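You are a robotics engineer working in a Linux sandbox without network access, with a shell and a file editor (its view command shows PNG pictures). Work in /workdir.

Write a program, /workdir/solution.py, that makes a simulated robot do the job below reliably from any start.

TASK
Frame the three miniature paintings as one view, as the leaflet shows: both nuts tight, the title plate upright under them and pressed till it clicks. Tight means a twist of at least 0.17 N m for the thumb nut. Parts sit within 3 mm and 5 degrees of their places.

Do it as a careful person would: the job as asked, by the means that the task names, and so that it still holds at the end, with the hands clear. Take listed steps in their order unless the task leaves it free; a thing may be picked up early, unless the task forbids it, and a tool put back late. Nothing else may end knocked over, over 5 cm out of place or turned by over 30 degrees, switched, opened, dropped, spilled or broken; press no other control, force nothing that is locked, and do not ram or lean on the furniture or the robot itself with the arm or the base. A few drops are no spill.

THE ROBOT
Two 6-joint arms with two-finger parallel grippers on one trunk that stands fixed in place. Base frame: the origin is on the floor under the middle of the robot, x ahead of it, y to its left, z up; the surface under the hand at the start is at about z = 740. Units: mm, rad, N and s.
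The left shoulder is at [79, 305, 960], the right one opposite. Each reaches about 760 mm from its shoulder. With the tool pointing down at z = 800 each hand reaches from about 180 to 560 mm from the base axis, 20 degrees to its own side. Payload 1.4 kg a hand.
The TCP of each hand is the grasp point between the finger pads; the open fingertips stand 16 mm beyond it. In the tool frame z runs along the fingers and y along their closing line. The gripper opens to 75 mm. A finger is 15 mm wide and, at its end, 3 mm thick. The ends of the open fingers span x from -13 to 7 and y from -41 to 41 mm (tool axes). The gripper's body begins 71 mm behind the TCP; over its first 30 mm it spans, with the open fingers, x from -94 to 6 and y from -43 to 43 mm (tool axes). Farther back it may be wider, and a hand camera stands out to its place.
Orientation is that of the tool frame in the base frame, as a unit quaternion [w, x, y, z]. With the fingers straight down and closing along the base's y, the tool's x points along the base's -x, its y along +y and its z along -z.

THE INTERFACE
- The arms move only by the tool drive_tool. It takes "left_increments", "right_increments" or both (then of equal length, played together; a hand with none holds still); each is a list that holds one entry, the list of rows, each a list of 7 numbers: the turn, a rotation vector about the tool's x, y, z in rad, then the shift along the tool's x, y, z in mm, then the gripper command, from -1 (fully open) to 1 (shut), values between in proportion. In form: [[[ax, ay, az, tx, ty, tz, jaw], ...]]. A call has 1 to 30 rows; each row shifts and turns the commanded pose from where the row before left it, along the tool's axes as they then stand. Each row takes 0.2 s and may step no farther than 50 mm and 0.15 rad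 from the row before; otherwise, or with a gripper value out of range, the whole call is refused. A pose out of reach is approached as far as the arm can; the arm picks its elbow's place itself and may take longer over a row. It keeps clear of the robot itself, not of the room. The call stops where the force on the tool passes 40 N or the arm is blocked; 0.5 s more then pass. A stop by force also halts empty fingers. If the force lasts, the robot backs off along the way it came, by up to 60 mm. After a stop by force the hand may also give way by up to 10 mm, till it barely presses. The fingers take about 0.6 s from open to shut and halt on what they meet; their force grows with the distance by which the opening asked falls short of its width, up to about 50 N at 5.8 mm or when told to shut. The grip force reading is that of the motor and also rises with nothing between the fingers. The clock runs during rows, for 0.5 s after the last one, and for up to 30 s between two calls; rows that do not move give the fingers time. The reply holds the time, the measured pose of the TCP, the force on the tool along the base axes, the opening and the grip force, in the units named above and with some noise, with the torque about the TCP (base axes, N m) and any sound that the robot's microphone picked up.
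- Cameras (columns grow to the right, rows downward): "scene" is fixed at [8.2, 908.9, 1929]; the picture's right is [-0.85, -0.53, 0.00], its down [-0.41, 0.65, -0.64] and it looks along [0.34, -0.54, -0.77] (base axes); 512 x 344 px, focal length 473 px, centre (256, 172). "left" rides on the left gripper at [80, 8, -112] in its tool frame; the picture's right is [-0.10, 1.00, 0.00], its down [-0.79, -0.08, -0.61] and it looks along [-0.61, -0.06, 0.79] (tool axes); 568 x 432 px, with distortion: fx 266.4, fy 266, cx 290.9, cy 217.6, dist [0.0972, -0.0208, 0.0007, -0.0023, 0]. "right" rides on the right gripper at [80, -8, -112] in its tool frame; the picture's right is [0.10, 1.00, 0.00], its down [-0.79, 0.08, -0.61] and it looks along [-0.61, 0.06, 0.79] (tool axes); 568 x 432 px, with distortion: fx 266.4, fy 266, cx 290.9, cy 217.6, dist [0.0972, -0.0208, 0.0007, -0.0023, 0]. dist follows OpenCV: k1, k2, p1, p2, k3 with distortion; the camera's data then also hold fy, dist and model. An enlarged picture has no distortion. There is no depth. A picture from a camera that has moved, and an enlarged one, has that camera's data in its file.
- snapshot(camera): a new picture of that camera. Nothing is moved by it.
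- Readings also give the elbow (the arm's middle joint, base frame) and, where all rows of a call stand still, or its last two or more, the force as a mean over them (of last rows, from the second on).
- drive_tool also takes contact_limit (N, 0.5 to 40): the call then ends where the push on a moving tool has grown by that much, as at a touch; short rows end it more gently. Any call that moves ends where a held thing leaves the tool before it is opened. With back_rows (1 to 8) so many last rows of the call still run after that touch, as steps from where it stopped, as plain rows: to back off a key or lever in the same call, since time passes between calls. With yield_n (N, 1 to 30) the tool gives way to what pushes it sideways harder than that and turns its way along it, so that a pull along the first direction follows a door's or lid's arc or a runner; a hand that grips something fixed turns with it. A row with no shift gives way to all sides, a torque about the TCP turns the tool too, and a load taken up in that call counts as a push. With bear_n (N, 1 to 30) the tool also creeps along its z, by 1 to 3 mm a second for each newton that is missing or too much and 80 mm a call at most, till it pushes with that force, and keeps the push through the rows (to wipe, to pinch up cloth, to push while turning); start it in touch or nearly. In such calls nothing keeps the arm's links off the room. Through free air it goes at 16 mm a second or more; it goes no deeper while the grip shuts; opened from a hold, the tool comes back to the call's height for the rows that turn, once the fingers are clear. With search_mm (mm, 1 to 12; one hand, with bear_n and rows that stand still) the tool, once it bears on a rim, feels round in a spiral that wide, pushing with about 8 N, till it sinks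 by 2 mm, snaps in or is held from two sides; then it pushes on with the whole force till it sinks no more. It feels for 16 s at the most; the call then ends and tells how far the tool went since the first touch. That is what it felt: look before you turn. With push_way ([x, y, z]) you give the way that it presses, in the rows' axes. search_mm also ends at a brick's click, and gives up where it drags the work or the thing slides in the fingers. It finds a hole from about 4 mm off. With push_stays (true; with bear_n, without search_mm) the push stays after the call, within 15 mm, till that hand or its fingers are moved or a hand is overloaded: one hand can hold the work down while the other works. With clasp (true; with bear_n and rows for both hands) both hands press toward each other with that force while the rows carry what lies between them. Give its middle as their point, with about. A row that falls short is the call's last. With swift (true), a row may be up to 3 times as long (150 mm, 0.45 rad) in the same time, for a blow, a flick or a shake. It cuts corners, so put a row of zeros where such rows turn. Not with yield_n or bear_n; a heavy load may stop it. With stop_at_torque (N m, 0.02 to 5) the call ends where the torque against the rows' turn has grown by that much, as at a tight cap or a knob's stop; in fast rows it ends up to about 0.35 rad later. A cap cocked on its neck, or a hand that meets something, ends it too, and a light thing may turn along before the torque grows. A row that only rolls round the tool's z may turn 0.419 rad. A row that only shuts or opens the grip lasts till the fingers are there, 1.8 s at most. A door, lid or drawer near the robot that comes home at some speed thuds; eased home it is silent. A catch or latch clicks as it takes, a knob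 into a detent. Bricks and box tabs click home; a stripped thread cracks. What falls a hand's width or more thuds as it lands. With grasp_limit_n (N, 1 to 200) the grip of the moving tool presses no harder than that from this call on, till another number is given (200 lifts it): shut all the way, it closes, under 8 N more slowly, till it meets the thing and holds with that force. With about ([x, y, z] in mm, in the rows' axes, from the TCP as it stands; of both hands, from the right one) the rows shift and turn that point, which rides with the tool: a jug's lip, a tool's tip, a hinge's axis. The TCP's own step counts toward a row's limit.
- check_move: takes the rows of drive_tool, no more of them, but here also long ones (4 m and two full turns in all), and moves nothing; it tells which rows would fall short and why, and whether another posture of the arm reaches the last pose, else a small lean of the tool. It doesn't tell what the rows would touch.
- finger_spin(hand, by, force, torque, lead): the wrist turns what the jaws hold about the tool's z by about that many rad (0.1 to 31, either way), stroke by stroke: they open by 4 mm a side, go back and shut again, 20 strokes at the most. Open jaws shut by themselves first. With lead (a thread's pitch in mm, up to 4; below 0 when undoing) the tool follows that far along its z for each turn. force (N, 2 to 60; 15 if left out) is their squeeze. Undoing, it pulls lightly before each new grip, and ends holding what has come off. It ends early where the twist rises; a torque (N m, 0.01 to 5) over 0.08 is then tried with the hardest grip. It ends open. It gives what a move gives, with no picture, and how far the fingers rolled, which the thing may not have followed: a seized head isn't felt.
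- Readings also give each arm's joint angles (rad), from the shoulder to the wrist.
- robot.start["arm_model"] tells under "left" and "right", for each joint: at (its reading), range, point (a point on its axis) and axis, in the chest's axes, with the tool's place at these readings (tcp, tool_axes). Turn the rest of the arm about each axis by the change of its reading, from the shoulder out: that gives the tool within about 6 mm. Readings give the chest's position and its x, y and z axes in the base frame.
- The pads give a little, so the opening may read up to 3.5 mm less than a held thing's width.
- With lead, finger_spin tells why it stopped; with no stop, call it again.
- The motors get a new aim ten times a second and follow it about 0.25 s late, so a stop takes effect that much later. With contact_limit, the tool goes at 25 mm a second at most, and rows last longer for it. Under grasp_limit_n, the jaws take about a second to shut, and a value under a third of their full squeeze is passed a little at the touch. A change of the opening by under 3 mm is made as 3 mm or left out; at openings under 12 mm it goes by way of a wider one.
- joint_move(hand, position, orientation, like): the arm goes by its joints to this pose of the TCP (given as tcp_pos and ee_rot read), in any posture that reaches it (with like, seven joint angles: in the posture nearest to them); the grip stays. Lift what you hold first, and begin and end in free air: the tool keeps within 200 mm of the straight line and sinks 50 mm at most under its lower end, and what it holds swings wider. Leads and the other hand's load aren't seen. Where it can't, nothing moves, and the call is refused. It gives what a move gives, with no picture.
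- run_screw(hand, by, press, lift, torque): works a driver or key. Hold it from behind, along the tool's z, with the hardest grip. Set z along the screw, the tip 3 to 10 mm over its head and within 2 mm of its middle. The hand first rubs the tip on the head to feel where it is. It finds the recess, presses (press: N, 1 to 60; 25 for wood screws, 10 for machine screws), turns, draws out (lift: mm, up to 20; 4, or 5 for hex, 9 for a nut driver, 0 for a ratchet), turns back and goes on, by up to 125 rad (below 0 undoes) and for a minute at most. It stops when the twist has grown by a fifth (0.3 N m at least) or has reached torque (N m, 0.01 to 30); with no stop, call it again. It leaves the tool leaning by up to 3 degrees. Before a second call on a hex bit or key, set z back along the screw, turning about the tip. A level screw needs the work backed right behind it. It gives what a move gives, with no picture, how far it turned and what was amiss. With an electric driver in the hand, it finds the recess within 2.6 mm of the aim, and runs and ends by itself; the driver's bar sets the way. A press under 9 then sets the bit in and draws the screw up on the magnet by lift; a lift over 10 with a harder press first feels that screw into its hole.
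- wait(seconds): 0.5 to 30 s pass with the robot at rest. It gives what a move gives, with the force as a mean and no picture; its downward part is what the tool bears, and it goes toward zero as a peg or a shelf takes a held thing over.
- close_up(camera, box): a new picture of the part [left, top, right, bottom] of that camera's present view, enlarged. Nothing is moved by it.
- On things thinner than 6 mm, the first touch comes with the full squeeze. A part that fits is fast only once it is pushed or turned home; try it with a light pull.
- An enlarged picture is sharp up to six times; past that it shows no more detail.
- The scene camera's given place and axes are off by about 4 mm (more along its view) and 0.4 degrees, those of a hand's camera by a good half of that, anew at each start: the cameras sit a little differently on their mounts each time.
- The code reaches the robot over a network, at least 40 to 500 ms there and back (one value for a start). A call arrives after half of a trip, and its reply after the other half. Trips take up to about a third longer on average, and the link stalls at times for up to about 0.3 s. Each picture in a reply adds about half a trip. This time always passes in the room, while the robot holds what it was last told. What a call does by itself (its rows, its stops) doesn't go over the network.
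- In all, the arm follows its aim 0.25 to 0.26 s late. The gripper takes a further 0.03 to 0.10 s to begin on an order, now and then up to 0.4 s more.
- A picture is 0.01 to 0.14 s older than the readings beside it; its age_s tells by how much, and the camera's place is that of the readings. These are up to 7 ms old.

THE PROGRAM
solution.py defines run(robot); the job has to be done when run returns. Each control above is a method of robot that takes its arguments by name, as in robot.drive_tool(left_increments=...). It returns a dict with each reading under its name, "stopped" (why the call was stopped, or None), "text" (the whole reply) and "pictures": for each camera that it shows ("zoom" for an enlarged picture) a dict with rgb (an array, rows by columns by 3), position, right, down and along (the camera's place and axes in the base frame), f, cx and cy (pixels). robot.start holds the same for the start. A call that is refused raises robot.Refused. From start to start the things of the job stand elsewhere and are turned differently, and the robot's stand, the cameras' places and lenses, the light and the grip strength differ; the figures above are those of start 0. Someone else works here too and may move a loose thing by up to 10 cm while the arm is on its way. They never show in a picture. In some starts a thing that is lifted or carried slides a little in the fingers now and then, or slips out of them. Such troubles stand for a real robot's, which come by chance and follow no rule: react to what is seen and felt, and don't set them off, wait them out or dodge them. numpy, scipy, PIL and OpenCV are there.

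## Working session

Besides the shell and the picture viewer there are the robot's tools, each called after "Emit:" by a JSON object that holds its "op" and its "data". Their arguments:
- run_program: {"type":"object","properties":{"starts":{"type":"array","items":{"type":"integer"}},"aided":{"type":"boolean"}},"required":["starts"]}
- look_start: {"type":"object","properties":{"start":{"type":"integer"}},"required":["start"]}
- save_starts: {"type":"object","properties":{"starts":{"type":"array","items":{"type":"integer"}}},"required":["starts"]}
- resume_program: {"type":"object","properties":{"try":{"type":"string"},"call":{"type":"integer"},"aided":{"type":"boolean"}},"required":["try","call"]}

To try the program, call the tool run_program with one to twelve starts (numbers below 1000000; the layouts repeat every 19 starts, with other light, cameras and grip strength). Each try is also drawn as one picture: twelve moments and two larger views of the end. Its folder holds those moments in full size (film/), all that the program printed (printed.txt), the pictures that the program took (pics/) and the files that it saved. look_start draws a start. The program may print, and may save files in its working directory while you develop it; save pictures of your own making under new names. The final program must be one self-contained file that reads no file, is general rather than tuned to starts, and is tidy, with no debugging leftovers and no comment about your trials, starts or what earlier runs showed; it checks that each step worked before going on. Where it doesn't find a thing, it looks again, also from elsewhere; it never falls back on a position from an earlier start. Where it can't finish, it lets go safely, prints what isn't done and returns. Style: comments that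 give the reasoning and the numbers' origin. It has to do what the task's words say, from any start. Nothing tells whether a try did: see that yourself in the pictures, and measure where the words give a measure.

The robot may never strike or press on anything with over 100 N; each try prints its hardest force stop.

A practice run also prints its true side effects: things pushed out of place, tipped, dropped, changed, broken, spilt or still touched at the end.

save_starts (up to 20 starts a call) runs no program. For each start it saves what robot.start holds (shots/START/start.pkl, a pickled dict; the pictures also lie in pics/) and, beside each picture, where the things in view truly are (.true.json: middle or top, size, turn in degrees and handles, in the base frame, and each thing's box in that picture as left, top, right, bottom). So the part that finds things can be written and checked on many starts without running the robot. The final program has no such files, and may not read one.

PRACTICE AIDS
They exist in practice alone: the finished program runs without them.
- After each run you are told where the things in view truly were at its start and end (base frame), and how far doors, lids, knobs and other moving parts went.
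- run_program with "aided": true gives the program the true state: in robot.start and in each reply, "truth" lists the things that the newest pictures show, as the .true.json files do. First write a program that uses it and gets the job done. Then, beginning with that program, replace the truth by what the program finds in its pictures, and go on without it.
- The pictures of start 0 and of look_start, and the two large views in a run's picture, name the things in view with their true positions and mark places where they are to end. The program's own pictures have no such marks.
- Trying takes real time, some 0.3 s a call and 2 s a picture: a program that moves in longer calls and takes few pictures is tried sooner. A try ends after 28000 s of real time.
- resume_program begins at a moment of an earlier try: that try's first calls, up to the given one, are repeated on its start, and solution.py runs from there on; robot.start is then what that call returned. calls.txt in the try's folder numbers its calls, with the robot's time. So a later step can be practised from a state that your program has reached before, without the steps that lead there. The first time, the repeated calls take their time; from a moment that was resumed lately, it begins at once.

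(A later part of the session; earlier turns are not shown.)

```bash
cd /workdir; cat src/g_things.py
```

```text
# ---------------------------------------------------------------------------------------------
# The parts, and how they are told apart and located in pictures.

HERE, HALF_TURN = np.eye(4), turn(2, np.pi)
ON_TABLE = [8, 8, 1.0, 0.006, 0.006, 0.15]  # how far off a thing seen in the map may be, along its six axes


# How a part is handled:
#   width, open   its width between the pads, and the opening to come down with
#   floor, bite   how high over its origin the fingertips end, and how far down its sides they must reach
#   spins         the number of ways round in which it can be taken
#   spots         places along its x, the best first, counted away from the camera; final_spots: for putting it in
#   cant          how far (degrees) the hand may tip across it to take it
#   roll          how far it may be tipped that way while it is put in, by the play of its guides
#   entry         how far over its seat it meets what guides it; guides: the x of the points that do
#   lays          the turns about its x (degrees) in which it can lie on the table; it is laid down in the first
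#   play          how far it may lie from its place once it is on its guides
#   across        the turn about z from its y to the closing line
Grip = namedtuple('Grip', 'width open floor bite spins spots final_spots cant roll entry guides lays play across',
                  defaults=((0,), 2.2, 0.0))
PAINTING_GRIP = Grip(50, 62, 4, 5, 2, (0, -12, 12, -22, 22), (0, -12, 12), 12, 12, BLOCK_TOP - SEAT, (-25, 25), play=3.0)
# A long rail is put on with one of its holes in the camera's view, which ends 85 mm from the pads.
LONG_GRIP = Grip(22, 34, 4, 7, 2, (0, -30, 30, -60, 60, -90, 90, -115, 115), (-70, -85, -105), 24, 12,
                 DOWEL_TOP - SEAT, (-STUD_X, STUD_X), (0, 90, 180))
SHORT_GRIP = Grip(22, 34, 4, 7, 2, (0, -18, 18, -34, 34, -52, 52), (0, -18, 18, -34), 24, 0,
                  STUD_TOP - SEAT, (-30, 30), (0, 90, 180))
NUT_GRIP = Grip(24, 40, 3.5, 4, 24, (0,), (0,), 0, 0, STUD_TOP - SEAT - RAIL_HEIGHT - THREAD, (0,), (0, 44, 90, 180))
# The plate is held so high that the fingertips are still over the rail when its pins are nearly in.
PLATE_GRIP = Grip(15, 27, 15.3, 1, 2, (0, -12, 12), (0, -8, 8), 0, 8, 6, (-17, 17))
# Off its rest it lies on its pins and one edge, and only its ends are free.
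END_GRIP = Grip(48, 60, 15.3, 1, 2, (0,), (0,), 0, 0, 6, (-17, 17), (48, 0, 90, 180), across=np.pi / 2)
PLATE_GRIPS = PLATE_GRIP, END_GRIP
SMALL = NUT_GRIP, *PLATE_GRIPS


class Thing:
    """colours and size: how it shows in the map. goal: its place in the frame, if it has one.
    alike: the turns about z that change nothing about it."""

    def __init__(self, name, shape, colours, size, grip=None, goal=None, alike=(0.0,)):
        self.name, self.shape, self.colours, self.size, self.grip, self.goal = name, shape, colours, size, grip, goal
        self.alike, self.motif = turn(2, np.array(alike)), MOTIFS.get(name.split()[0])
        self.pose, self.placed = None, False
        self.last_seen = np.zeros(3)  # where to look for it first once it is lost
        self.just_found = False  # nothing has happened since it was last searched for
        self.turned = None  # how far a nut has been screwed on
        self.misses = 0  # how many times in a row the fingers have shut without it
        self.failures = []  # the arms and tool poses with which it could not be taken or put in

    @property
    def slim(self):
        """A slim thing is turned over about its length, any other about the line between the pads."""
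        return self.size[0] > 2 * self.size[1]

    def grudge(self, arm, tools):
        """A cost on tool poses like those that have failed."""
        return sum(4 * np.exp(-(length(untwist(inv(T) @ tools) / ([50] * 3 + [0.4] * 3))) ** 2)
                   for failed, T in self.failures if failed is arm)


def all_things():
    """In the order in which they are looked for: small brass ones last, as others show brass, too."""
    both_ways, seat, top = (0, np.pi), shift(z=SEAT), shift(z=SEAT + RAIL_HEIGHT)
    sides = ('left', -STUD_X), ('right', STUD_X)
    things = [Thing(name, shape, ('rail', 'brass'), (302, 26), LONG_GRIP, seat @ shift(0, y), both_ways)
              for name, shape, y in (('plain rail', PLAIN_RAIL, DOWEL_Y), ('marked rail', MARKED_RAIL, -DOWEL_Y))]
    things += [Thing('plate', PLATE_ON_REST, ('wood', 'brass', 'card'), (70, 42), PLATE_GRIP, top @ shift(0, -DOWEL_Y, -16))]
    things += [Thing(colours[0] + ' painting', PAINTINGS[colours[0]], colours, (70, 50), PAINTING_GRIP, seat @ shift(x))
               for colours, x in ((('yellow', 'brass', 'wood', 'card'), -BLOCK_X), (('blue',), 0), (('green',), BLOCK_X))]
    things += [Thing(side + ' rail', SHORT_RAIL, ('rail',), (130, 24), SHORT_GRIP, seat @ shift(x) @ turn(2, np.pi / 2), both_ways)
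               for side, x in sides]
    things += [Thing(side + ' nut', NUT, ('brass',), (22, 22), NUT_GRIP, top @ shift(x))
               for side, x in sides]
    return {thing.name: thing for thing in things}


def best_views(views, shape, T, count):
    """The views that show the most of a shape's outline."""
    near = [v for v in views if v.shows(v.project(apply(T, shape.corners))).any()]
    return sorted(near, key=lambda v: -len(Outline(v, shape, T, (), 6).uv))[:count]


def colours_at(views, points):
    """Log-colours (rows, columns, 3) of upward faces at these points, and how well each was seen."""
    total, weight = np.zeros(points.shape), np.zeros(points.shape[:2]) + 1e-9
    for view in views:
        ray, uv = view.pose[:3, 3] - points, view.project(points)
        rgb = view.sample(uv)
        w = view.shows(uv) * (view.f * ray[..., 2] / length(ray) ** 2) ** 2 * np.where((rgb > view.white).any(-1), 0.1, 1)
        total, weight = total + w[..., None] * log_colour(rgb), weight + w
    return total / weight[..., None], weight


def patch_colour(views, T, xs, ys, z):
    colours, weight = colours_at(views, apply(T, np.stack(np.broadcast_arrays(xs, np.c_[ys], z), -1)))
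    return (colours * weight[..., None]).sum((0, 1)) / weight.sum() if weight.max() > 1e-6 else np.full(3, np.nan)


def label_contrast(views, T):
    """How much whiter than its brown a long rail is in the middle: 0.4 and more with the label, NaN if unseen.
    Shade takes 0.7 times as much from blue as from red, so with these weights a shadow counts for nothing."""
    middle, beside = (patch_colour(views, T, xs, [-3, 0, 3], RAIL_HEIGHT) for xs in ([-6, -3, 0, 3, 6], [-45, -35, 35, 45]))
    return (middle - beside) @ [-0.7, 0, 1]


def facing(views, T):
    return [view for view in views if unit((view.pose - T)[:3, 3]) @ T[:3, 2] > 0.3]


def motif_match(views, thing, T):
    """How well a thing's face matches its motif, upright and inverted: 0.7 where that is plain to see, 0.25 by chance.
    Only small-scale differences in chroma count, since half a face may lie in the sun."""
    half, ground, strokes = thing.motif
    cell = half[0] / 100
    x, y = np.meshgrid(*(np.arange(-h, h + cell / 2, cell) for h in half))
    colours, weight = colours_at(views, apply(T, np.stack([x, y, 0 * x + thing.shape.high[2]], -1)))
    drawn = np.full(colours.shape, ground, np.float32)
    for rgb, width, *ends in strokes:
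        cv2.line(drawn, *((np.reshape(ends, (2, 2)) + half) / cell).round().astype(int).tolist(), rgb, round(width / cell))

    def detail(values, seen):
        fine, coarse = (cv2.GaussianBlur(values @ CHROMA * seen[..., None], (0, 0), blur) /
                        (cv2.GaussianBlur(seen, (0, 0), blur)[..., None] + 1e-6) for blur in (1.5, 15))
        return ((fine - coarse) * seen[..., None]).astype(np.float32)

    face, motif = detail(colours, 1.0 * (weight > 1e-6)), detail(log_colour(drawn), np.ones(x.shape))[5:-5, 5:-5]
    return [cv2.matchTemplate(v, motif, cv2.TM_CCOEFF_NORMED).max() for v in (face, face[::-1, ::-1])]


def uprightness(views, thing, T):
    """Below 0 if a thing that has a top and a bottom looks turned by half a turn from T."""
    views = facing(views, T)
    return np.subtract(*motif_match(views, thing, T)) if views and thing.motif else 0


def bore_match(view, T):
    """Above 0 if a nut's bore shows where T has it, below 0 if it shows where it would with the collar at the other end.
    The outline is much the same both ways, but seen aslant the dark mouth of the bore is 3 mm apart."""
    rings = apply(turn(2, np.arange(16) * np.pi / 8), [(2.2, 0, 0), (4.8, 0, 0)])
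    contrast = []
    for mouth in (14, 18) if T[2, 2] > 0 else (0, 4):
        uv = view.project(apply(T @ shift(z=mouth), rings))
        if not (view.shows(uv).all() and abs(T[2, 2]) > 0.7):
            return 0
        contrast.append(np.diff(log_colour(view.sample(uv))[..., :2].mean((0, 2)))[0])
    return contrast[0] - contrast[1]


def find_leaflet(views):
    table = TableMap(views, (0, 200), (500, 220), 3)
    white = table.share('card') * ~table.covered(BOARD, np.eye(4), 8)
    # Its white lower margin lies close above the table; behind that, the map shows its front smeared out.
    for score, T in table.match(white, table.share('table'), (420, 24), np.arange(-44, 45, 2) * DEG, 1, back=0):
        if score > 0.5:
            return refine(views, LEAFLET, T @ shift(0, -10), [6, 6, 0.3, 0.003, 0.003, 0.02], reaches=(12, 6), gap=12).pose
    return None


def locate(thing, views, table, others):
    """The fit of a thing on the table where the map shows one like it, apart from the other bodies."""
    taken = np.any([table.covered(shape, T, 5) for shape, T in others], axis=0)
    inside, ground = table.share(*thing.colours) * ~taken, np.maximum(table.bare, taken * table.seen)
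    step = min(14.0 / thing.size[0], 0.13)
    offsets = planar(12, 1.5, np.linspace(-1.5, 1.5, 7) * step if thing.shape is not NUT else (0.0,))
    best = Fit(None)
    for score, T in table.match(inside, ground, thing.size, np.arange(0, 0.1 if thing.shape is NUT else np.pi, step), 3):
        seen = best_views(views, thing.shape, T, 3) if score > max(0.3, best.score) else []
        for T in [T, T @ HALF_TURN][:1 + (thing.shape is PAINTINGS['green'])] if seen else []:
            # Far from the board the views disagree by up to 10 mm, so each is fitted on its own.
            fits = [max((refine([view], thing.shape, T, ON_TABLE, start=start, reaches=(8, 5, 3))
                         for start in search(view, thing.shape, T, offsets, keep=2)), key=lambda f: f.support, default=Fit(T))
                    for view in seen]
            fit = max(fits, key=lambda f: f.support * f.score)
            fit.score = np.sqrt(score * np.mean(sorted(f.score for f in fits)[-2:]))
            fit.parts = score, [f.score for f in fits]  #dev
            if fit.score > best.score and taken[table.covered(thing.shape, fit.pose)].mean() < 0.3:
                best = fit
    return best


def fit_near(view, shape, T, others, slack, spread=ON_TABLE, pivot=None):
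    """The fit of a shape that is up to `slack` mm from T across the pivot's z."""
    shown = Outline(view, shape, T, others, 10).points
    if len(shown) < 5:
        return Fit(T)
    scale = view.f / length(apply(inv(view.pose) @ T, shown)).mean()  # pixels to the mm
    step = max(slack / 7, 2 / scale)
    angles = np.arange(-3, 4) * min(step / length(shown - shown.mean(0)).max(), spread[5] / 2) if shape is not NUT else (0.0,)
    middle = (T if pivot is None else pivot).copy()
    middle[:3, 3] = apply(T, shown.mean(0))
    starts = search(view, shape, T, planar(slack, step, angles), others, middle, 2, max(step * scale * 0.7, 2)) + [T]
    reaches = np.geomspace(max(2 * scale, 1.5 * step * scale, 6), 3, 4).round()
    return max((refine([view], shape, T, spread, others, pivot, start, reaches) for start in starts), key=lambda f: f.support)


def likely_places(thing, views, others, around, reach):
    """Poses on the table at which these views show a thing's colours, apart from other bodies of the like."""
    paints = {solid.paint for solid in thing.shape.solids}
    paints |= {'brass', 'yellow'} if paints & {'brass', 'yellow'} else set()
    for view in views:
        view.hide([apply(inv(view.pose) @ T, solid.points) for shape, T in others for solid in shape.solids
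                   if shape is LEAFLET or solid.paint in paints - {'hole', 'white', 'sky'}], 3)
    table = TableMap(views, around[:2], reach)
    inside = table.share(*thing.colours)
    angles = np.arange(0, 0.1 if thing.shape is NUT else np.pi, min(14.0 / thing.size[0], 0.13))
    found = table.match(inside, table.seen - inside, thing.size, angles, 5)
    # What falls, or is pushed aside, stays near.
    return sorted(((score * (1 + np.exp(-(length((T[:3, 3] - around)[:2]) / 150) ** 2)) / 2, T) for score, T in found if score > 0.2),
                  key=lambda v: -v[0])


def laid(shape, T, others, eye):
    """T moved along the line of sight from an eye until the shape rests on the table or on other bodies."""
    points = np.concatenate([shape.points, np.linspace(shape.edges[:, 0], shape.edges[:, 1], 13)[1:-1:2].reshape(-1, 3)])
    points = points[::len(points) // 300 + 1]
    for _ in range(2):
        rises = np.arange(0, 60, 2.0) - apply(T, shape.points)[:, 2].min()
        clear = clearance(apply(shift(z=rises) @ T, points), 0, others, table=False) > -1
        T = slid(T, eye, apply(T, shape.centre), rises[clear.argmax()])
    return T


def guesses(thing, T, others, eye):
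    """The ways in which a thing may lie that an eye sees at T: the pose, how far that may be off, and a weight
    that favours the plain ways. Near other bodies it may lie on them, or lean on them at any angle."""
    shape, random = thing.shape, np.random.default_rng(0)
    step = 30 if shape is NUT else 180 if thing.slim else 90  # the map tells only a slim thing's heading
    lays = [turn(2, spin * DEG) @ turn(0, lay * DEG) for lay in thing.grip.lays
            for spin in range(0, 1 if shape is NUT and lay % 180 == 0 else 360, step)]
    ways = [(R, (), [12, 12, 0.5, 0.006, 0.006, 0.4], 1.15) for R in lays]
    if clearance(apply(T, skin(shape))[None], 0, others, table=False)[0] < 25:
        spread = np.array([0.35, min(20 / thing.size[0], 0.35)])
        ways += [(R, others, [12, 12, 8, 0.02, 0.02, 0.4], 1.08) for R in lays]
        ways += [(twist([0, 0, 0, *random.normal(0, spread), 0]) @ lays[random.integers(len(lays) if k % 2 else 2)],
                  others, [12, 12, 10, *spread, 0.4], 1.0) for k in range(40)]
    return [(laid(shape, shift(z=12) @ T @ R @ shift(*-shape.centre), under, eye), np.array(spread), weight)
            for R, under, spread, weight in ways]


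def how_it_lies(thing, views, T, eye, others):
    """The fit, in some close views, of a thing that an eye saw at T and that may lie anyhow."""
    shape, ways, best, best_worth = thing.shape, guesses(thing, T, others, eye), Fit(None), 0

    def fitted(view, pose, slack, spread):
        return fit_near(view, shape, pose, others, slack, spread, shift(*apply(pose, shape.centre) - T[:3, 3]) @ T)

    def merit(view, fit):
        if shape is NUT:
            return fit.merit * (1 + 0.3 * np.tanh(bore_match(view, fit.pose)))
        lettered = shape is PLATE and facing([view], fit.pose)  # its edges are much the same from both sides
        return fit.merit * (0.78 + 0.5 * max(motif_match([view], thing, fit.pose)) if lettered else 1)

    for first in views:
        tries = [(fitted(first, pose, 20, spread), spread, weight) for pose, spread, weight in ways]
        for fit, spread, weight in sorted(tries, key=lambda v: -merit(first, v[0]) * v[2])[:5]:
            # The views' places disagree by some mm, but all must show the thing turned alike.
            fits = [fit if view is first else fitted(view, fit.pose, 10, np.minimum(spread, [8] * 3 + [0.06] * 3)) for view in views]
            worth = weight * np.mean(list(map(merit, views, fits)))
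            note_try(thing, fits, worth, weight)  #dev
            if worth > best_worth:
                # Each view tells the place across its line of sight far better than along it.
                centres = np.array([apply(f.pose, shape.centre) for f in fits])
                trust = [np.eye(3) - 0.86 * np.outer(*[unit(c - v.pose[:3, 3])] * 2) for c, v in zip(centres, views)]
                off = centres - apply(fit.pose, shape.centre)
                off = np.linalg.solve(sum(trust) + np.diag([0, 0, (3 / spread[2]) ** 2]), np.einsum('nij,nj->i', trust, off))
                pose = shift(*off) @ fit.pose
                resting = laid(shape, pose, others, np.mean([v.pose[:3, 3] for v in views], axis=0))
                if apply(resting, shape.points)[:, 2].min() < 1:  # what nothing else holds up is on the table
                    pose = resting
                if sum(uprightness([v], thing, f.pose) for v, f in zip(views, fits)) < 0:
                    pose = pose @ HALF_TURN
                best, best_worth = Fit(pose, worth / weight), worth
                best.fits = fits  #dev
    return best
```

```bash
cd /workdir; cat src/f_table.py; cat dev/bs.py; cat dev/vw.py; ls runs/041_start136 runs/041_start136/pics | head -60
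```

```text
# ---------------------------------------------------------------------------------------------
# A map of the table's colours, from any number of views, in which things are looked for.

# Each colour's log-chroma less the table's in the same picture: middle (u, v) and spread (u, v).
COLOURS = dict(table=(0, 0, 0.04, 0.09), card=(0.16, 0, 0.035, 0.08), wood=(0.18, 0.21, 0.035, 0.08),
               rail=(0.27, 0.23, 0.045, 0.13), brass=(0.11, 0.5, 0.05, 0.14), yellow=(-0.03, 0.9, 0.08, 0.28),
               blue=(-0.03, -0.6, 0.08, 0.22), green=(-0.34, 0.1, 0.11, 0.11))
COLOUR = {name: i for i, name in enumerate(COLOURS)}
TABLE_CHROMA = np.array([-0.16, 0.03])  # before a camera's colour cast, which adds up to 0.1


def table_chroma(view):
    """The table's colour in a view: the commonest one near to what is expected."""
    all_over, chroma = shear(view.image[::4, ::4][view.free[::4, ::4] > 0]), TABLE_CHROMA
    for spread in (0.06, 0.12), (0.04, 0.08), (0.03, 0.06):
        weight = np.exp(-0.5 * (((all_over - chroma) / spread) ** 2).sum(1))
        chroma = (weight @ all_over + 30 * chroma) / (weight.sum() + 30)
    return chroma.astype(np.float32)


def colour_shares(view, rgb):
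    """How much each of these colours from a view belongs to each entry of COLOURS."""
    table = np.array(list(COLOURS.values()), np.float32)
    off = (((shear(rgb) - table_chroma(view))[..., None, :] - table[:, :2]) / table[:, 2:]) ** 2
    share = np.exp(-0.5 * off.sum(-1))
    share[(rgb > view.white).all(-1)] = np.eye(len(COLOURS))[COLOUR['card']]  # glare has no colour cast
    return share / (share.sum(-1, keepdims=True) + 0.01)


class TableMap:
    CELL = 2.5

    def __init__(self, views, middle=(0, 50), reach=(800, 470), height=12.0):
        self.origin = np.subtract(middle, reach)
        x, y = np.meshgrid(*(o + np.arange(0, 2 * r, self.CELL) for o, r in zip(self.origin, reach)))
        self.places = np.stack([x, y, 0 * x + height], -1)
        self.weight, shares = np.zeros(x.shape, np.float32), np.zeros(x.shape + (len(COLOURS),), np.float32)
        for view in views:
            ray = self.places - view.pose[:3, 3]
            steep = -ray[..., 2] / length(ray)
            uv = view.project(self.places)
            seen = view.shows(uv) & (steep > 0.3) & (unit(ray) @ view.pose[:3, 2] > 0.5)
            # Steep and near views count most: in slanting ones a thing's height smears it.
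            weight, rgb = (steep ** 3 * np.minimum(view.f / length(ray), 1.2))[seen] ** 2, view.sample(uv)[seen]
            weight *= np.where((rgb > view.white).sum(-1) > 1, 0.15, 1)  # glare may be less from elsewhere
            shares[seen] += weight[:, None] * colour_shares(view, rgb)
            self.weight[seen] += weight
        self.seen = (self.weight > 0).astype(np.float32)
        self.shares = shares / (self.weight[..., None] + 1e-12)

    def share(self, *names):
        return sum(self.shares[..., COLOUR[n]] for n in names)

    @property
    def bare(self):
        """The share of the bare table, which in glare looks like card."""
        return self.share('table') + 0.5 * self.share('card')

    def covered(self, shape, T, margin=0.0):
        local = apply(inv(T), self.places)[..., :2]
        return ((local > shape.low[:2] - margin) & (local < shape.high[:2] + margin)).all(-1)

    def match(self, inside, ground, size, angles, keep=2, back=np.inf):
        """Scores and poses of rectangles that are `inside` within and have `ground` around them,
        up to `back` along their own y."""
        wide = (int(min(size) / self.CELL) + 24,) * 2
        rows, columns = np.nonzero((cv2.blur(inside, (3, 3)) > 0.4) & (cv2.blur(ground, wide) > 0.15))
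        if not len(rows):
            return []
        crop = np.s_[max(rows.min() - 20, 0):rows.max() + 20, max(columns.min() - 20, 0):columns.max() + 20]
        half = int((np.hypot(*size) / 2 + 24) / self.CELL)
        x, y = np.meshgrid(*[np.arange(-half, half + 1) * self.CELL] * 2)
        best, best_angle = np.zeros(inside[crop].shape, np.float32), np.zeros(inside[crop].shape)

        def mean(values, mask):
            # What has not been seen counts as a third of a miss.
            kernel = (mask / mask.sum()).astype(np.float32)
            total, seen = (cv2.filter2D(v[crop], -1, kernel, borderType=cv2.BORDER_CONSTANT) for v in (values, self.seen))
            return total / (seen + (1 - seen) / 3)

        for angle in angles:
            c, s = np.cos(angle), np.sin(angle)
            out = np.maximum(abs(c * x + s * y) - size[0] / 2, abs(c * y - s * x) - size[1] / 2)
            around = (out > 8) & (out < 20) & (c * y - s * x < back)
            score = mean(inside, out < 0) * np.minimum(mean(ground, around) / 0.9, 1.05)
            best_angle[score > best] = angle
            best = np.maximum(best, score)
        found, places = [], self.places[crop]
        for _ in range(keep):
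            k = np.unravel_index(best.argmax(), best.shape)
            found.append((best[k], shift(*places[k][:2]) @ turn(2, best_angle[k])))
            local = abs(apply(inv(found[-1][1]), places)[..., :2])
            best[(local < np.array(size) * [0.8, 0.9]).all(-1)] = 0
        return found
"""offline survey benchmark: bs.py RUN ..."""
import sys,lib
from lib import *
from multiprocessing import Pool
LAY=pickle.load(open('/workdir/dev/layouts.pkl','rb'))
BP={s:[t['centre'][:2] for t in LAY[s] if t['name']=='backing board'] for s in LAY}; BP[9]=[(530,-100)]; BP[0]=[(580,0)]; BP[12]=[(530,-150)]; BP[14]=[(530,0)]
def truth(run):
    s=int(run.split('start')[1])%19; W=turn(2,np.pi/2)@shift(-BP[s][0][0],-BP[s][0][1],-740)
    return [(t['name'],W@shift(*t['centre'][:2],740)@turn(2,t['yaw']*DEG)) for t in LAY[s]]
KEY={'plain':'long','marked':'long','yellow':'paint','blue':'paint','green':'paint','plate':'title','left rail':'short','right rail':'short','nut':'nut'}
def err(run,t):
    if t.pose is None: return np.inf,0
    key=next(v for k,v in KEY.items() if k in t.name)
    return min((length((T-t.pose)[:2,3]),abs(wrap(2*(heading(T)-heading(t.pose))))/2/DEG*(key!='nut')) for n,T in truth(run) if key in n)
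class Off(Job):
    def __init__(s,run):
        s.L,_=replay(run); Job.__init__(s,FakeRobot(s.L['start'])); s.todo={}; s.log=[]
        for a in s.arms:
            R=[r for r in s.L['views'] if r['hand']==a.name and r['n']>0]
            plain=[r for r in R if r['picture']['f']<270]; zoom=[r for r in R if r['picture']['f']>270 and r['n']<60]
            second=[r for r in plain[6:12] if r['n']<75 and r['opening']>70]
            s.todo[a]=dict(first=plain[:6],fingers=zoom[0],board=[r for r in zoom[1:4] if r['picture']['f']<430],second=second if len(second)==6 else [])
            a.close_up=lambda *_,a=a,**k: s.get(a,s.todo[a]['fingers'],False)
    def get(s,a,r,masked=True): return review({a.name:a},r,masked=masked)
    def sweep(s,a,st): return [s.get(a,r) for r in s.todo[a]['first' if st is SURVEY else 'second']]
    def board_views(s,a): return (s.get(a,r) for r in s.todo[a]['board'])
    def park(s,a): pass
    def find_parts(s,views): s.views=views; return Job.find_parts(s,views)
def one(run,verbose=False):
    b=Off(run); log=[]; lib.say=lambda *a: log.append(a); t0=time.time()
    try: b.survey()
    except Setback as e: return b,'%s FAILED %s'%(run,e)+''.join('\n   '+' '.join(map(str,l)) for l in log if verbose or l[0]=='board')
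    sc={l[1]:l[2] for l in log if l[0]=='find'}; E=[err(run,t) for t in b.things.values()]
    out='%s %2.0fs n%d sight %s '%(run[:3]+run[9:],time.time()-t0,len(b.views),' '.join('%d(%.1f)'%(len(a.sightings),np.median(a.misfit)) for a in b.arms))
    out+=' '.join('%s%s/%s'%(n[0]+n.split()[-1][0],sc[n][1:],'%.0f'%e[0] if e[0]<8 and e[1]<8 else 'XX' if np.isfinite(e[0]) else '--') for n,e in zip(b.things,E))
    return b,out+''.join('\n   '+' '.join(map(str,l)) for l in log if verbose)
def text(run): return one(run,'-v' in sys.argv)[1]
if __name__=='__main__':
    import glob; cv2.setNumThreads(1)
    runs=sorted(os.path.basename(d) for p in sys.argv[1:] if p[0]!='-' for d in glob.glob('runs/'+p))
    with Pool(2) as p:
        for t in p.imap(text,runs): print(t,flush=True)
"""vw.py out cols scale RUN:n ... (or files)"""
import sys,pickle,cv2,numpy as np
from mont import mont
cache={}
def views(run):
    if run not in cache:
        f=open(f'runs/{run}/views.pkl','rb'); L=[]
        while f.peek(1): L.append(pickle.load(f))
        cache[run]=L
    return cache[run]
ims=[]
for a in sys.argv[4:]:
    if ':' in a:
        run,ns=a.split(':')
        for n in ns.split(','):
            v=min(views(run),key=lambda v:abs(v['n']-int(n))); im=cv2.imdecode(v['picture']['rgb'],1)[...,::-1].copy()
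            cv2.putText(im,'%s #%d %s'%(run[4:],v['n'],v['hand']),(4,16),0,.55,(255,0,255),1); ims.append(im)
    else: ims.append(a)
mont(sys.argv[1],int(sys.argv[2]),ims,float(sys.argv[3]))
runs/041_start136:
calls.txt
exams.pkl
film
film.png
fits
log.pkl
log.txt
pics
printed.txt
solution.py
start.pkl
state
views.pkl

runs/041_start136/pics:
000_left.json
000_left.png
000_right.json
000_right.png
000_scene.json
000_scene.png
004_left.json
004_left.png
006_left.json
006_left.png
009_left.json
009_left.png
011_left.json
011_left.png
013_left.json
013_left.png
016_left.json
016_left.png
017_zoom.json
017_zoom.png
021_right.json
021_right.png
023_right.json
023_right.png
026_right.json
026_right.png
028_right.json
028_right.png
030_right.json
030_right.png
033_right.json
033_right.png
034_zoom.json
034_zoom.png
038_zoom.json
038_zoom.png
040_zoom.json
040_zoom.png
043_zoom.json
043_zoom.png
048_zoom.json
048_zoom.png
050_zoom.json
050_zoom.png
```

```bash
cd /workdir; grep -n "" runs/041_start113/log.txt | sed -n '1,2000p' | awk -F: '{print}' | grep -n -i "nut\|SETBACK\|felt\|heights\|board" | cut -c1-230 | sed -n '60,220p'
```

```text
364:364:1067 #319 PLAN left nut None
365:365:1067 #319 DRAG left nut left 2.4 [-18.33 -23.75   0.  ]
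368:368:1079 #322 look left nut 0.59 118 [-1.3 1.3 0.4 | -0.4 -0.2 -0.1]
375:375:1114 #332 LIE left nut 0.81 [-384.4 237.1 0.1 | -0.3 0.2 -3.9] tilt 0 TRUE [-1. -0. -0.] yaw 172.0 tilt 0 0.93(1.15,0) 0.91(1.15,1) 0.34(1.15,44) 0.32(1.15,44) 0.31(1.15,44)
377:377:1115 #332 PLAN left nut ('left', True, '2.8', '[-0.0 -6.4 19.9 | 180.0 45.0 -90.0]', '[-140.0 0.0 40.8 | 0.0 0.0 60.0]')
379:379:1124 #334 look left nut 0.52 126 [1.7 -2.7 -0.4 | -0.1 -0.2 5.1]
383:383:1133 #339 gripped left nut 22.5 [1.38 1.67 0.64]
387:387:1151 #344 board 0.52 185 [0.3 0.5 1.0 | -0.0 0.6 0.3] [182, 185]
393:393:1166 #349 board 0.46 184 [-0.3 0.0 0.9 | 0.1 0.4 0.3] [184, 184]
396:396:1175 #352 felt -0.3 0 TRUE [0.  0.  6.2] yaw 139.0 tilt 0
398:398:1179 #354 board 0.43 185 [0.3 -0.2 0.2 | 0.1 0.0 0.3] [185, 182]
400:400:1179 #354 heights -0.2 [-0.14] TRUE [0.  0.  6.2] yaw 139.0 tilt 0
437:437:1441 #416 board 0.53 213 [0.6 -1.4 -0.8 | -0.1 0.0 0.1] [213, 213]
438:438:1441 #416 SEATED left nut 0.61 67 share 0.89 off 0.3 [0.3 -0.1 -0.1 | -0.0 -0.1 0.1] [2.3 -1.2 1.5 | -3.2 -5.5 2.1] TRUE [0.  1.  0.2] yaw 112.0 tilt 0
440:440:1448 #418 board 0.59 396 [-0.4 0.6 -0.9 | 0.5 0.1 0.1] [396, 395]
441:441:1448 #418 SEATED left nut 0.55 130 share 0.93 off 0.4 [-0.2 -0.0 -0.4 | -0.0 -0.1 0.2] [1.2 1.1 -1.2 | 4.8 -6.9 0.8] TRUE [0.  1.  0.2] yaw 112.0 tilt 0
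443:443:1448 #418 STATE left nut
444:444:1448 #418 ===== right nut
445:445:1449 #418 PLAN right nut ('right', True, '2.6', '[3.5 -3.5 20.7 | 180.0 35.0 -45.0]', '[140.0 0.0 40.8 | 0.0 0.0 63.0]')
448:448:1460 #421 look right nut 0.68 158 [4.2 -1.0 -0.3 | -0.6 -0.3 1.1]
451:451:1467 #425 gripped right nut 22.5 [-0.31 -0.07 -2.02]
456:456:1475 #428 SETBACK the right arm was stopped: stopped in row 6 (right hand): the held thing left the tool; the commanded pose is now the measured one 
457:457:1475 #428 STATE setback
463:463:1517 #438 LIE right nut 0.90 [-205.0 50.9 14.1 | 180.0 -0.1 -0.2] tilt 180 TRUE [-1.  0. -0.] yaw -50.0 tilt 180 1.03(1.15,180) 1.03(1.15,180) 0.97(1.08,180) 0.96(1.08,180) 0.92(1.00,180)
464:464:1518 #438 PLAN right nut ('left', False, '15.3', '[-5.5 3.2 -1.9 | 0.0 -44.9 150.0]', '[-180.0 -140.0 12.2 | 96.0 59.9 65.2]')
466:466:1535 #440 look right nut 0.51 152 [-2.0 0.2 -0.0 | -0.0 0.2 -3.7]
469:469:1543 #444 gripped right nut 22.7 [-0.03  0.51 -0.01]
477:477:1589 #458 LIE right nut 0.67 [-185.2 -145.5 11.6 | 90.1 0.0 61.4] tilt 90 TRUE [1. 1. 0.] yaw 61.0 tilt 90 0.78(1.15,90) 0.78(1.15,90) 0.77(1.15,90) 0.77(1.15,90) 0.77(1.15,90)
479:479:1590 #458 PLAN right nut ('left', False, '4.3', '[0.0 8.2 13.8 | 180.0 60.1 90.0]', '[-120.0 -165.0 1.5 | 12.0 0.0 60.0]')
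481:481:1601 #460 look right nut 0.73 63 [1.4 0.8 -1.2 | 0.2 -0.1 0.0]
484:484:1608 #464 gripped right nut 22.9 [ 0.65 -0.02  1.2 ]
492:492:1658 #478 LIE right nut 0.81 [-118.2 -163.4 0.1 | 0.1 0.1 3.8] tilt 0 TRUE [ 1.  0. -0.] yaw 86.0 tilt 0 0.93(1.15,0) 0.93(1.15,0) 0.45(1.15,180) 0.42(1.15,89) 0.42(1.15,89)
496:496:1658 #478 PLAN right nut ('right', True, '1.1', '[1.4 2.4 20.1 | -180.0 -10.0 -120.0]', '[140.0 0.0 40.8 | 0.0 0.0 156.0]')
499:499:1675 #481 look right nut 0.59 133 [1.5 0.2 0.3 | 0.2 -0.1 -0.3]
502:502:1682 #485 gripped right nut 22.7 [ 0.92 -1.36 -1.01]
506:506:1709 #491 board 0.53 302 [-1.1 -0.4 -1.3 | -0.2 0.8 0.2] [298, 302]
512:512:1729 #496 board 0.53 259 [0.1 -0.1 -0.0 | 0.1 0.3 0.2] [259, 258]
518:518:1753 #501 board 0.55 286 [-0.3 -0.2 -0.6 | -0.1 0.5 0.2] [282, 286]
524:524:1777 #506 board 0.54 264 [-1.0 -0.5 -0.1 | -0.1 0.3 0.1] [264, 260]
530:530:1828 #511 felt 7.9 0 TRUE [-5.   1.  13.2] yaw 148.0 tilt 1
535:535:1882 #517 felt 8.1 1 TRUE [-5.   0.  13.2] yaw 148.0 tilt 2
540:540:1935 #523 felt 7.9 2 TRUE [-4.  -2.  13.2] yaw 148.0 tilt 2
542:542:1944 #526 board 0.56 295 [-0.7 -1.6 -0.2 | -0.7 -0.0 -0.0] [295, 292]
547:547:1965 #530 board 0.55 283 [-0.6 -1.6 0.4 | -0.7 0.0 -0.1] [283, 282]
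552:552:1986 #534 board 0.55 295 [0.9 -1.2 0.5 | -0.7 -0.1 0.1] [295, 295]
558:558:2014 #539 board 0.55 272 [0.8 -1.0 0.8 | -0.7 -0.2 0.1] [271, 272]
567:567:2085 #547 felt 8.3 3 TRUE [-2.   1.  13.2] yaw 148.0 tilt 2
572:572:2134 #553 felt 8.6 4 TRUE [-3.   0.  13.2] yaw 147.0 tilt 2
577:577:2181 #559 felt 8.3 5 TRUE [-3.  -2.  13.2] yaw 147.0 tilt 3
579:579:2189 #562 board 0.57 294 [-0.7 -1.0 0.3 | -0.7 -0.2 -0.0] [294, 293]
585:585:2207 #567 board 0.55 307 [0.3 -1.1 0.6 | -0.6 -0.1 -0.0] [307, 299]
591:591:2231 #572 board 0.56 311 [1.5 -0.7 0.8 | -0.6 -0.1 0.1] [309, 311]
597:597:2252 #577 board 0.55 309 [2.0 -0.4 0.6 | -0.5 -0.1 0.2] [309, 308]
606:606:2297 #585 felt 8.0 6 TRUE [-10.   -3.    9.2] yaw 146.0 tilt 2
613:613:2349 #593 felt 4.7 7 TRUE [0.  0.  6.2] yaw 142.0 tilt 0
615:615:2353 #595 board 0.55 259 [1.7 -0.3 0.1 | -0.4 -0.3 0.0] [259, 259]
617:617:2353 #595 heights 2.2 [2.31] TRUE [0.  0.  6.2] yaw 142.0 tilt 0
619:619:2359 #598 board 0.55 260 [0.1 0.7 -1.0 | 0.1 0.2 0.2] [260, 258]
625:625:2379 #603 board 0.37 187 [-5.6 1.5 -3.6 | 1.4 2.8 0.5] [219, 187]
631:631:2401 #608 board 0.32 136 [1.5 0.8 0.1 | 0.3 -0.4 0.1] [136, 135]
637:637:2419 #613 board 0.23 113 [1.4 0.0 0.8 | -0.6 0.1 0.2] [113, 113]
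646:646:2464 #621 felt 12.1 8 TRUE [-5.   6.  18.2] yaw 142.0 tilt 2
648:648:2470 #624 board 0.25 95 [1.5 0.8 0.3 | 0.4 -0.6 0.0] [92, 95]
654:654:2487 #629 board 0.22 94 [-0.2 0.9 0.0 | 0.3 0.1 0.0] [94, 92]
660:660:2505 #634 board 0.22 93 [-0.6 0.7 0.2 | 0.2 0.0 0.0] [93, 89]
666:666:2523 #639 board 0.26 108 [0.2 0.4 0.1 | 0.5 -0.7 -0.1] [108, 108]
675:675:2566 #648 felt 1.2 9 TRUE [-11.   12.    7.2] yaw 142.0 tilt 2
677:677:2570 #650 board 0.32 128 [0.1 -0.2 0.5 | 0.1 -0.6 -0.2] [128, 87]
679:679:2570 #650 heights 3.2 [3.21] TRUE [-11.   12.    7.2] yaw 142.0 tilt 2
681:681:2577 #653 board 0.24 91 [0.5 0.3 -0.4 | 0.3 -0.7 -0.1] [90, 91]
687:687:2595 #658 board 0.22 95 [1.7 1.4 -0.1 | -0.0 -0.7 0.0] [95, 95]
693:693:2613 #663 board 0.22 93 [2.0 2.0 0.1 | -0.0 -0.9 0.0] [92, 93]
699:699:2632 #668 board 0.23 96 [2.3 2.2 0.0 | 0.8 -0.8 -0.0] [95, 96]
708:708:2676 #676 felt 12.2 10 TRUE [-5.   2.  17.2] yaw 142.0 tilt 2
713:713:2709 #683 felt 1.7 11 TRUE [-7.  13.   7.2] yaw 142.0 tilt 2
715:715:2713 #685 board 0.23 83 [1.3 0.3 0.2 | -0.0 -0.4 0.0] [83, 83]
717:717:2713 #685 heights 3.2 [3.2] TRUE [-7.  13.   7.2] yaw 142.0 tilt 2
718:718:2716 #686 SETBACK the right nut would not go on 
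719:719:2716 #686 STATE setback
727:727:2756 #702 LIE right nut 0.66 [242.4 -63.1 0.1 | -0.1 -0.0 -0.3] tilt 0 TRUE [-3.  7. -0.] yaw 77.0 tilt 0 0.76(1.15,0) 0.72(1.15,0) 0.38(1.15,44) 0.36(1.15,44) 0.31(1.15,44)
729:729:2757 #702 PLAN right nut ('right', True, '2.7', '[3.6 0.0 20.2 | 180.0 -15.0 180.0]', '[140.0 0.0 40.8 | 0.0 0.0 66.0]')
731:731:2762 #704 look right nut 0.58 135 [-0.3 0.4 0.2 | -0.1 -0.1 -4.8]
734:734:2767 #708 gripped right nut 22.7 [-0.8   0.49 -0.16]
738:738:2778 #713 board 0.23 109 [1.0 -1.0 1.1 | -0.5 0.3 -0.3] [139, 109]
744:744:2789 #718 board 0.23 104 [0.6 -1.3 1.6 | -0.2 0.1 -0.1] [105, 104]
748:748:2807 #721 felt 11.1 0 TRUE [-2.   4.  16.2] yaw 57.0 tilt 2
753:753:2836 #728 felt 2.0 1 TRUE [-4.   9.   7.2] yaw 58.0 tilt 3
755:755:2841 #730 board 0.22 104 [0.9 -0.2 2.1 | 0.1 -0.0 -0.3] [119, 104]
757:757:2841 #730 heights 2.5 [2.56] TRUE [-4.   9.   7.2] yaw 58.0 tilt 3
761:761:2883 #736 SETBACK the fingers came off the right nut 
762:762:2883 #736 STATE setback
764:764:2896 #742 board 0.45 276 [-4.0 3.0 -7.4 | 0.2 0.9 0.7] [276, 241]
765:765:2897 #742 SEATED right nut 0.12 13 share 0.63 off 3.4 [3.1 -1.2 -0.1 | 0.0 0.0 -0.0] [7.2 -6.1 4.4 | 5.4 -10.7 -0.3] TRUE [ 42.   -1.  -31.8] yaw 28.0 tilt 164
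767:767:2901 #744 board 0.48 214 [2.0 -2.6 -3.0 | -0.9 -0.0 0.1] [213, 214]
768:768:2902 #744 SEATED right nut 0.10 22 share 0.78 off 4.6 [-3.4 3.1 -0.1 | 0.0 -0.0 0.0] [5.8 0.6 -0.5 | 2.8 -10.1 -1.3] TRUE [ 42.   -1.  -31.8] yaw 28.0 tilt 164
774:774:2936 #750 LIE right nut 0.84 [183.5 -3.3 17.5 | 178.9 17.1 -2.6] tilt 163 TRUE [ 1.  2. -1.] yaw 118.0 tilt 164 0.84(1.00,163) 0.83(1.00,163) 0.83(1.00,163) 0.66(1.08,174) 0.48(1.08,47)
775:775:2937 #750 PLAN right nut ('right', False, '16.0', '[-7.3 0.0 1.0 | 0.0 -52.1 180.0]', '[240.0 -40.0 11.3 | 0.0 87.0 160.0]')
777:777:2953 #752 look right nut 0.13 14 [0.6 -8.9 -0.5 | -1.3 -0.4 -4.0]
782:782:2987 #758 LIE right nut 0.86 [183.8 -3.1 17.4 | 179.3 17.2 -1.3] tilt 163 TRUE [ 0.  2. -1.] yaw 118.0 tilt 164 0.86(1.00,163) 0.85(1.00,163) 0.84(1.00,163) 0.83(1.00,163) 0.69(1.08,173)
783:783:2989 #758 PLAN right nut ('right', False, '19.9', '[-7.3 0.0 1.1 | 0.0 -52.2 180.0]', '[240.0 -40.0 11.3 | 0.0 87.0 160.0]')
785:785:3005 #760 look right nut 0.14 17 [0.8 -9.4 -0.6 | -0.3 0.0 -1.0]
790:790:3039 #766 LIE right nut 0.86 [183.2 -3.2 17.1 | 179.0 14.9 -2.5] tilt 165 TRUE [ 1.  2. -0.] yaw 118.0 tilt 164 0.86(1.00,163) 0.86(1.00,163) 0.67(1.00,172) 0.46(1.00,14) 0.45(1.15,180)
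791:791:3040 #766 PLAN right nut ('right', False, '23.2', '[2.5 0.0 -1.8 | 0.0 -20.1 0.0]', '[240.0 -65.0 16.1 | 180.0 -63.0 180.0]')
793:793:3056 #768 look right nut 0.32 109 [2.9 -1.1 -1.5 | -0.4 -0.1 -2.1]
796:796:3061 #772 gripped right nut 22.9 [ 0.29  0.04 -0.4 ]
804:804:3100 #787 LIE right nut 0.58 [220.9 -67.0 14.1 | 179.7 0.2 8.5] tilt 180 TRUE [ 0.  3. -0.] yaw -45.0 tilt 180 0.66(1.15,179) 0.64(1.15,180) 0.45(1.15,0) 0.45(1.15,1) 0.31(1.15,44)
805:805:3102 #787 PLAN right nut ('right', False, '16.8', '[6.2 3.6 -0.7 | 0.0 40.0 -150.0]', '[240.0 -90.0 12.2 | 96.0 -59.9 114.8]')
807:807:3112 #789 look right nut 0.36 101 [0.4 -0.2 -3.7 | 0.2 0.3 -6.7]
810:810:3118 #793 gripped right nut 22.9 [-0.42 -0.69 -1.68]
818:818:3151 #807 LIE right nut 0.68 [244.6 -89.5 11.6 | 90.2 0.1 119.9] tilt 90 TRUE [0. 3. 0.] yaw -60.0 tilt 90 0.78(1.15,90) 0.78(1.15,90) 0.77(1.15,90) 0.77(1.15,90) 0.77(1.15,90)
819:819:3152 #807 PLAN right nut ('right', True, '4.8', '[0.0 7.6 18.6 | 180.0 55.0 90.0]', '[140.0 0.0 40.8 | 0.0 0.0 -90.0]')
821:821:3158 #809 look right nut 0.75 70 [0.8 0.6 0.2 | 0.4 -0.4 0.0]
824:824:3163 #813 gripped right nut 22.3 [-0.33 -0.75 -0.09]
828:828:3182 #819 board 0.18 107 [0.1 0.1 -0.2 | -0.8 -0.5 0.1] [107, 106]
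834:834:3195 #824 board 0.21 113 [0.8 0.6 -1.1 | -0.3 -1.2 0.2] [113, 113]
840:840:3212 #829 board 0.20 116 [1.1 -0.5 -0.3 | -0.5 -1.2 -0.1] [116, 115]
844:844:3221 #832 board 0.21 117 [1.4 0.1 -0.9 | -0.4 -1.2 0.0] [117, 112]
849:849:3248 #836 felt 10.7 0 TRUE [-1.   3.  20.2] yaw -49.0 tilt 3
854:854:3279 #842 felt 10.4 1 TRUE [ 0.   4.  20.2] yaw -49.0 tilt 2
859:859:3310 #848 felt 10.7 2 TRUE [ 0.   0.  20.2] yaw -48.0 tilt 4
861:861:3317 #851 board 0.22 112 [0.8 0.7 -0.5 | -0.7 -1.1 0.1] [112, 112]
867:867:3333 #856 board 0.21 110 [0.6 0.6 0.4 | -0.3 -0.9 -0.0] [110, 107]
873:873:3351 #861 board 0.23 116 [-0.2 -0.2 0.1 | -0.7 -0.7 0.1] [116, 116]
879:879:3366 #866 board 0.25 131 [1.2 0.2 -1.2 | -0.2 -0.8 0.2] [131, 131]
886:886:3398 #872 felt 10.8 3 TRUE [-8.   2.  21.2] yaw -47.0 tilt 3
893:893:3447 #880 felt 6.2 4 TRUE [-11.   -1.   16.2] yaw -47.0 tilt 1
900:900:3493 #888 felt 6.6 5 TRUE [-9.  -3.  16.2] yaw -47.0 tilt 1
902:902:3499 #891 board 0.24 131 [1.3 0.3 -1.9 | -0.2 -0.6 0.3] [125, 131]
908:908:3513 #896 board 0.26 134 [0.3 0.5 0.1 | -0.4 -0.4 0.1] [134, 130]
913:913:3524 #900 board 0.27 136 [-0.0 0.9 0.1 | -0.2 -0.7 0.2] [136, 136]
917:917:3532 #903 board 0.26 130 [0.2 0.8 0.0 | -0.3 -0.5 0.2] [128, 130]
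923:923:3557 #908 felt 10.4 6 TRUE [-5.   6.  21.2] yaw -47.0 tilt 3
928:928:3581 #914 felt 11.1 7 TRUE [-4.   0.  20.2] yaw -47.0 tilt 2
932:932:3606 #919 felt 10.6 8 TRUE [-1.   3.  20.2] yaw -47.0 tilt 2
934:934:3612 #922 board 0.25 128 [0.4 0.8 -0.6 | -0.4 -0.7 0.2] [128, 124]
940:940:3633 #927 board 0.25 129 [0.6 0.7 -0.5 | -0.2 -0.8 0.2] [127, 129]
944:944:3647 #930 board 0.26 135 [0.1 0.5 1.1 | -0.4 0.0 0.1] [131, 135]
950:950:3665 #935 board 0.27 140 [1.6 0.1 -0.3 | -0.3 -1.3 0.1] [140, 140]
961:961:3729 #945 felt 3.8 9 TRUE [-1.   0.  13.2] yaw -48.0 tilt 1
963:963:3733 #947 board 0.29 128 [-0.5 0.6 1.3 | -0.3 -0.0 0.1] [128, 126]
965:965:3733 #947 heights 5.8 [5.78] TRUE [-1.   0.  13.2] yaw -48.0 tilt 1
967:967:3739 #950 board 0.26 131 [-0.7 0.6 0.6 | -0.5 -0.8 0.1] [131, 128]
973:973:3760 #955 board 0.29 143 [1.1 0.3 -0.2 | -0.2 0.1 0.2] [143, 143]
979:979:3780 #960 board 0.27 135 [0.5 0.4 0.2 | -0.5 -0.1 0.2] [135, 132]
984:984:3793 #964 board 0.29 148 [0.9 0.3 -0.2 | -0.3 0.2 0.2] [148, 145]
993:993:3844 #972 felt 10.7 10 TRUE [ 0.  -5.  20.2] yaw -46.0 tilt 2
998:998:3874 #978 felt 10.3 11 TRUE [-1.   3.  20.2] yaw -47.0 tilt 3
999:999:3876 #979 SETBACK the right nut would not go on 
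1000:1000:3876 #979 STATE setback
1007:1007:3920 #993 LIE right nut 0.69 [237.8 -37.8 0.1 | -0.2 -0.0 0.1] tilt 0 TRUE [-1.  1. -0.] yaw -45.0 tilt 0 0.79(1.15,0) 0.73(1.15,0) 0.35(1.15,180) 0.33(1.15,44) 0.32(1.15,44)
1009:1009:3920 #993 PLAN right nut ('right', True, '2.7', '[-3.4 0.9 20.2 | 180.0 -15.0 -15.0]', '[140.0 0.0 40.8 | 0.0 0.0 -99.0]')
1011:1011:3933 #995 look right nut 0.43 99 [-0.4 0.8 0.2 | -0.1 0.1 6.1]
1018:1018:3968 #1003 gripped right nut 22.1 [0.52 8.92 5.36]
1022:1022:3992 #1008 board 0.55 250 [0.7 1.1 -3.7 | -0.0 0.2 -0.3] [248, 250]
1028:1028:4011 #1013 board 0.54 245 [0.7 1.2 -3.2 | 0.0 0.3 -0.3] [244, 245]
1032:1032:4023 #1016 board 0.53 247 [0.2 0.6 -3.3 | -0.0 0.3 -0.2] [247, 246]
1038:1038:4074 #1021 felt 3.7 0 TRUE [ 0.   0.  12.2] yaw 111.0 tilt 1
1040:1040:4080 #1023 board 0.56 257 [1.7 1.1 -3.0 | -0.1 -0.4 -0.4] [257, 253]
1042:1042:4080 #1023 heights 4.1 [4.4] TRUE [ 0.   0.  12.2] yaw 111.0 tilt 1
1044:1044:4088 #1026 board 0.56 259 [1.6 0.7 -3.2 | -0.1 -0.3 -0.3] [258, 259]
1049:1049:4105 #1030 board 0.53 239 [1.1 -0.4 -2.2 | -0.4 -0.1 -0.3] [239, 239]
```

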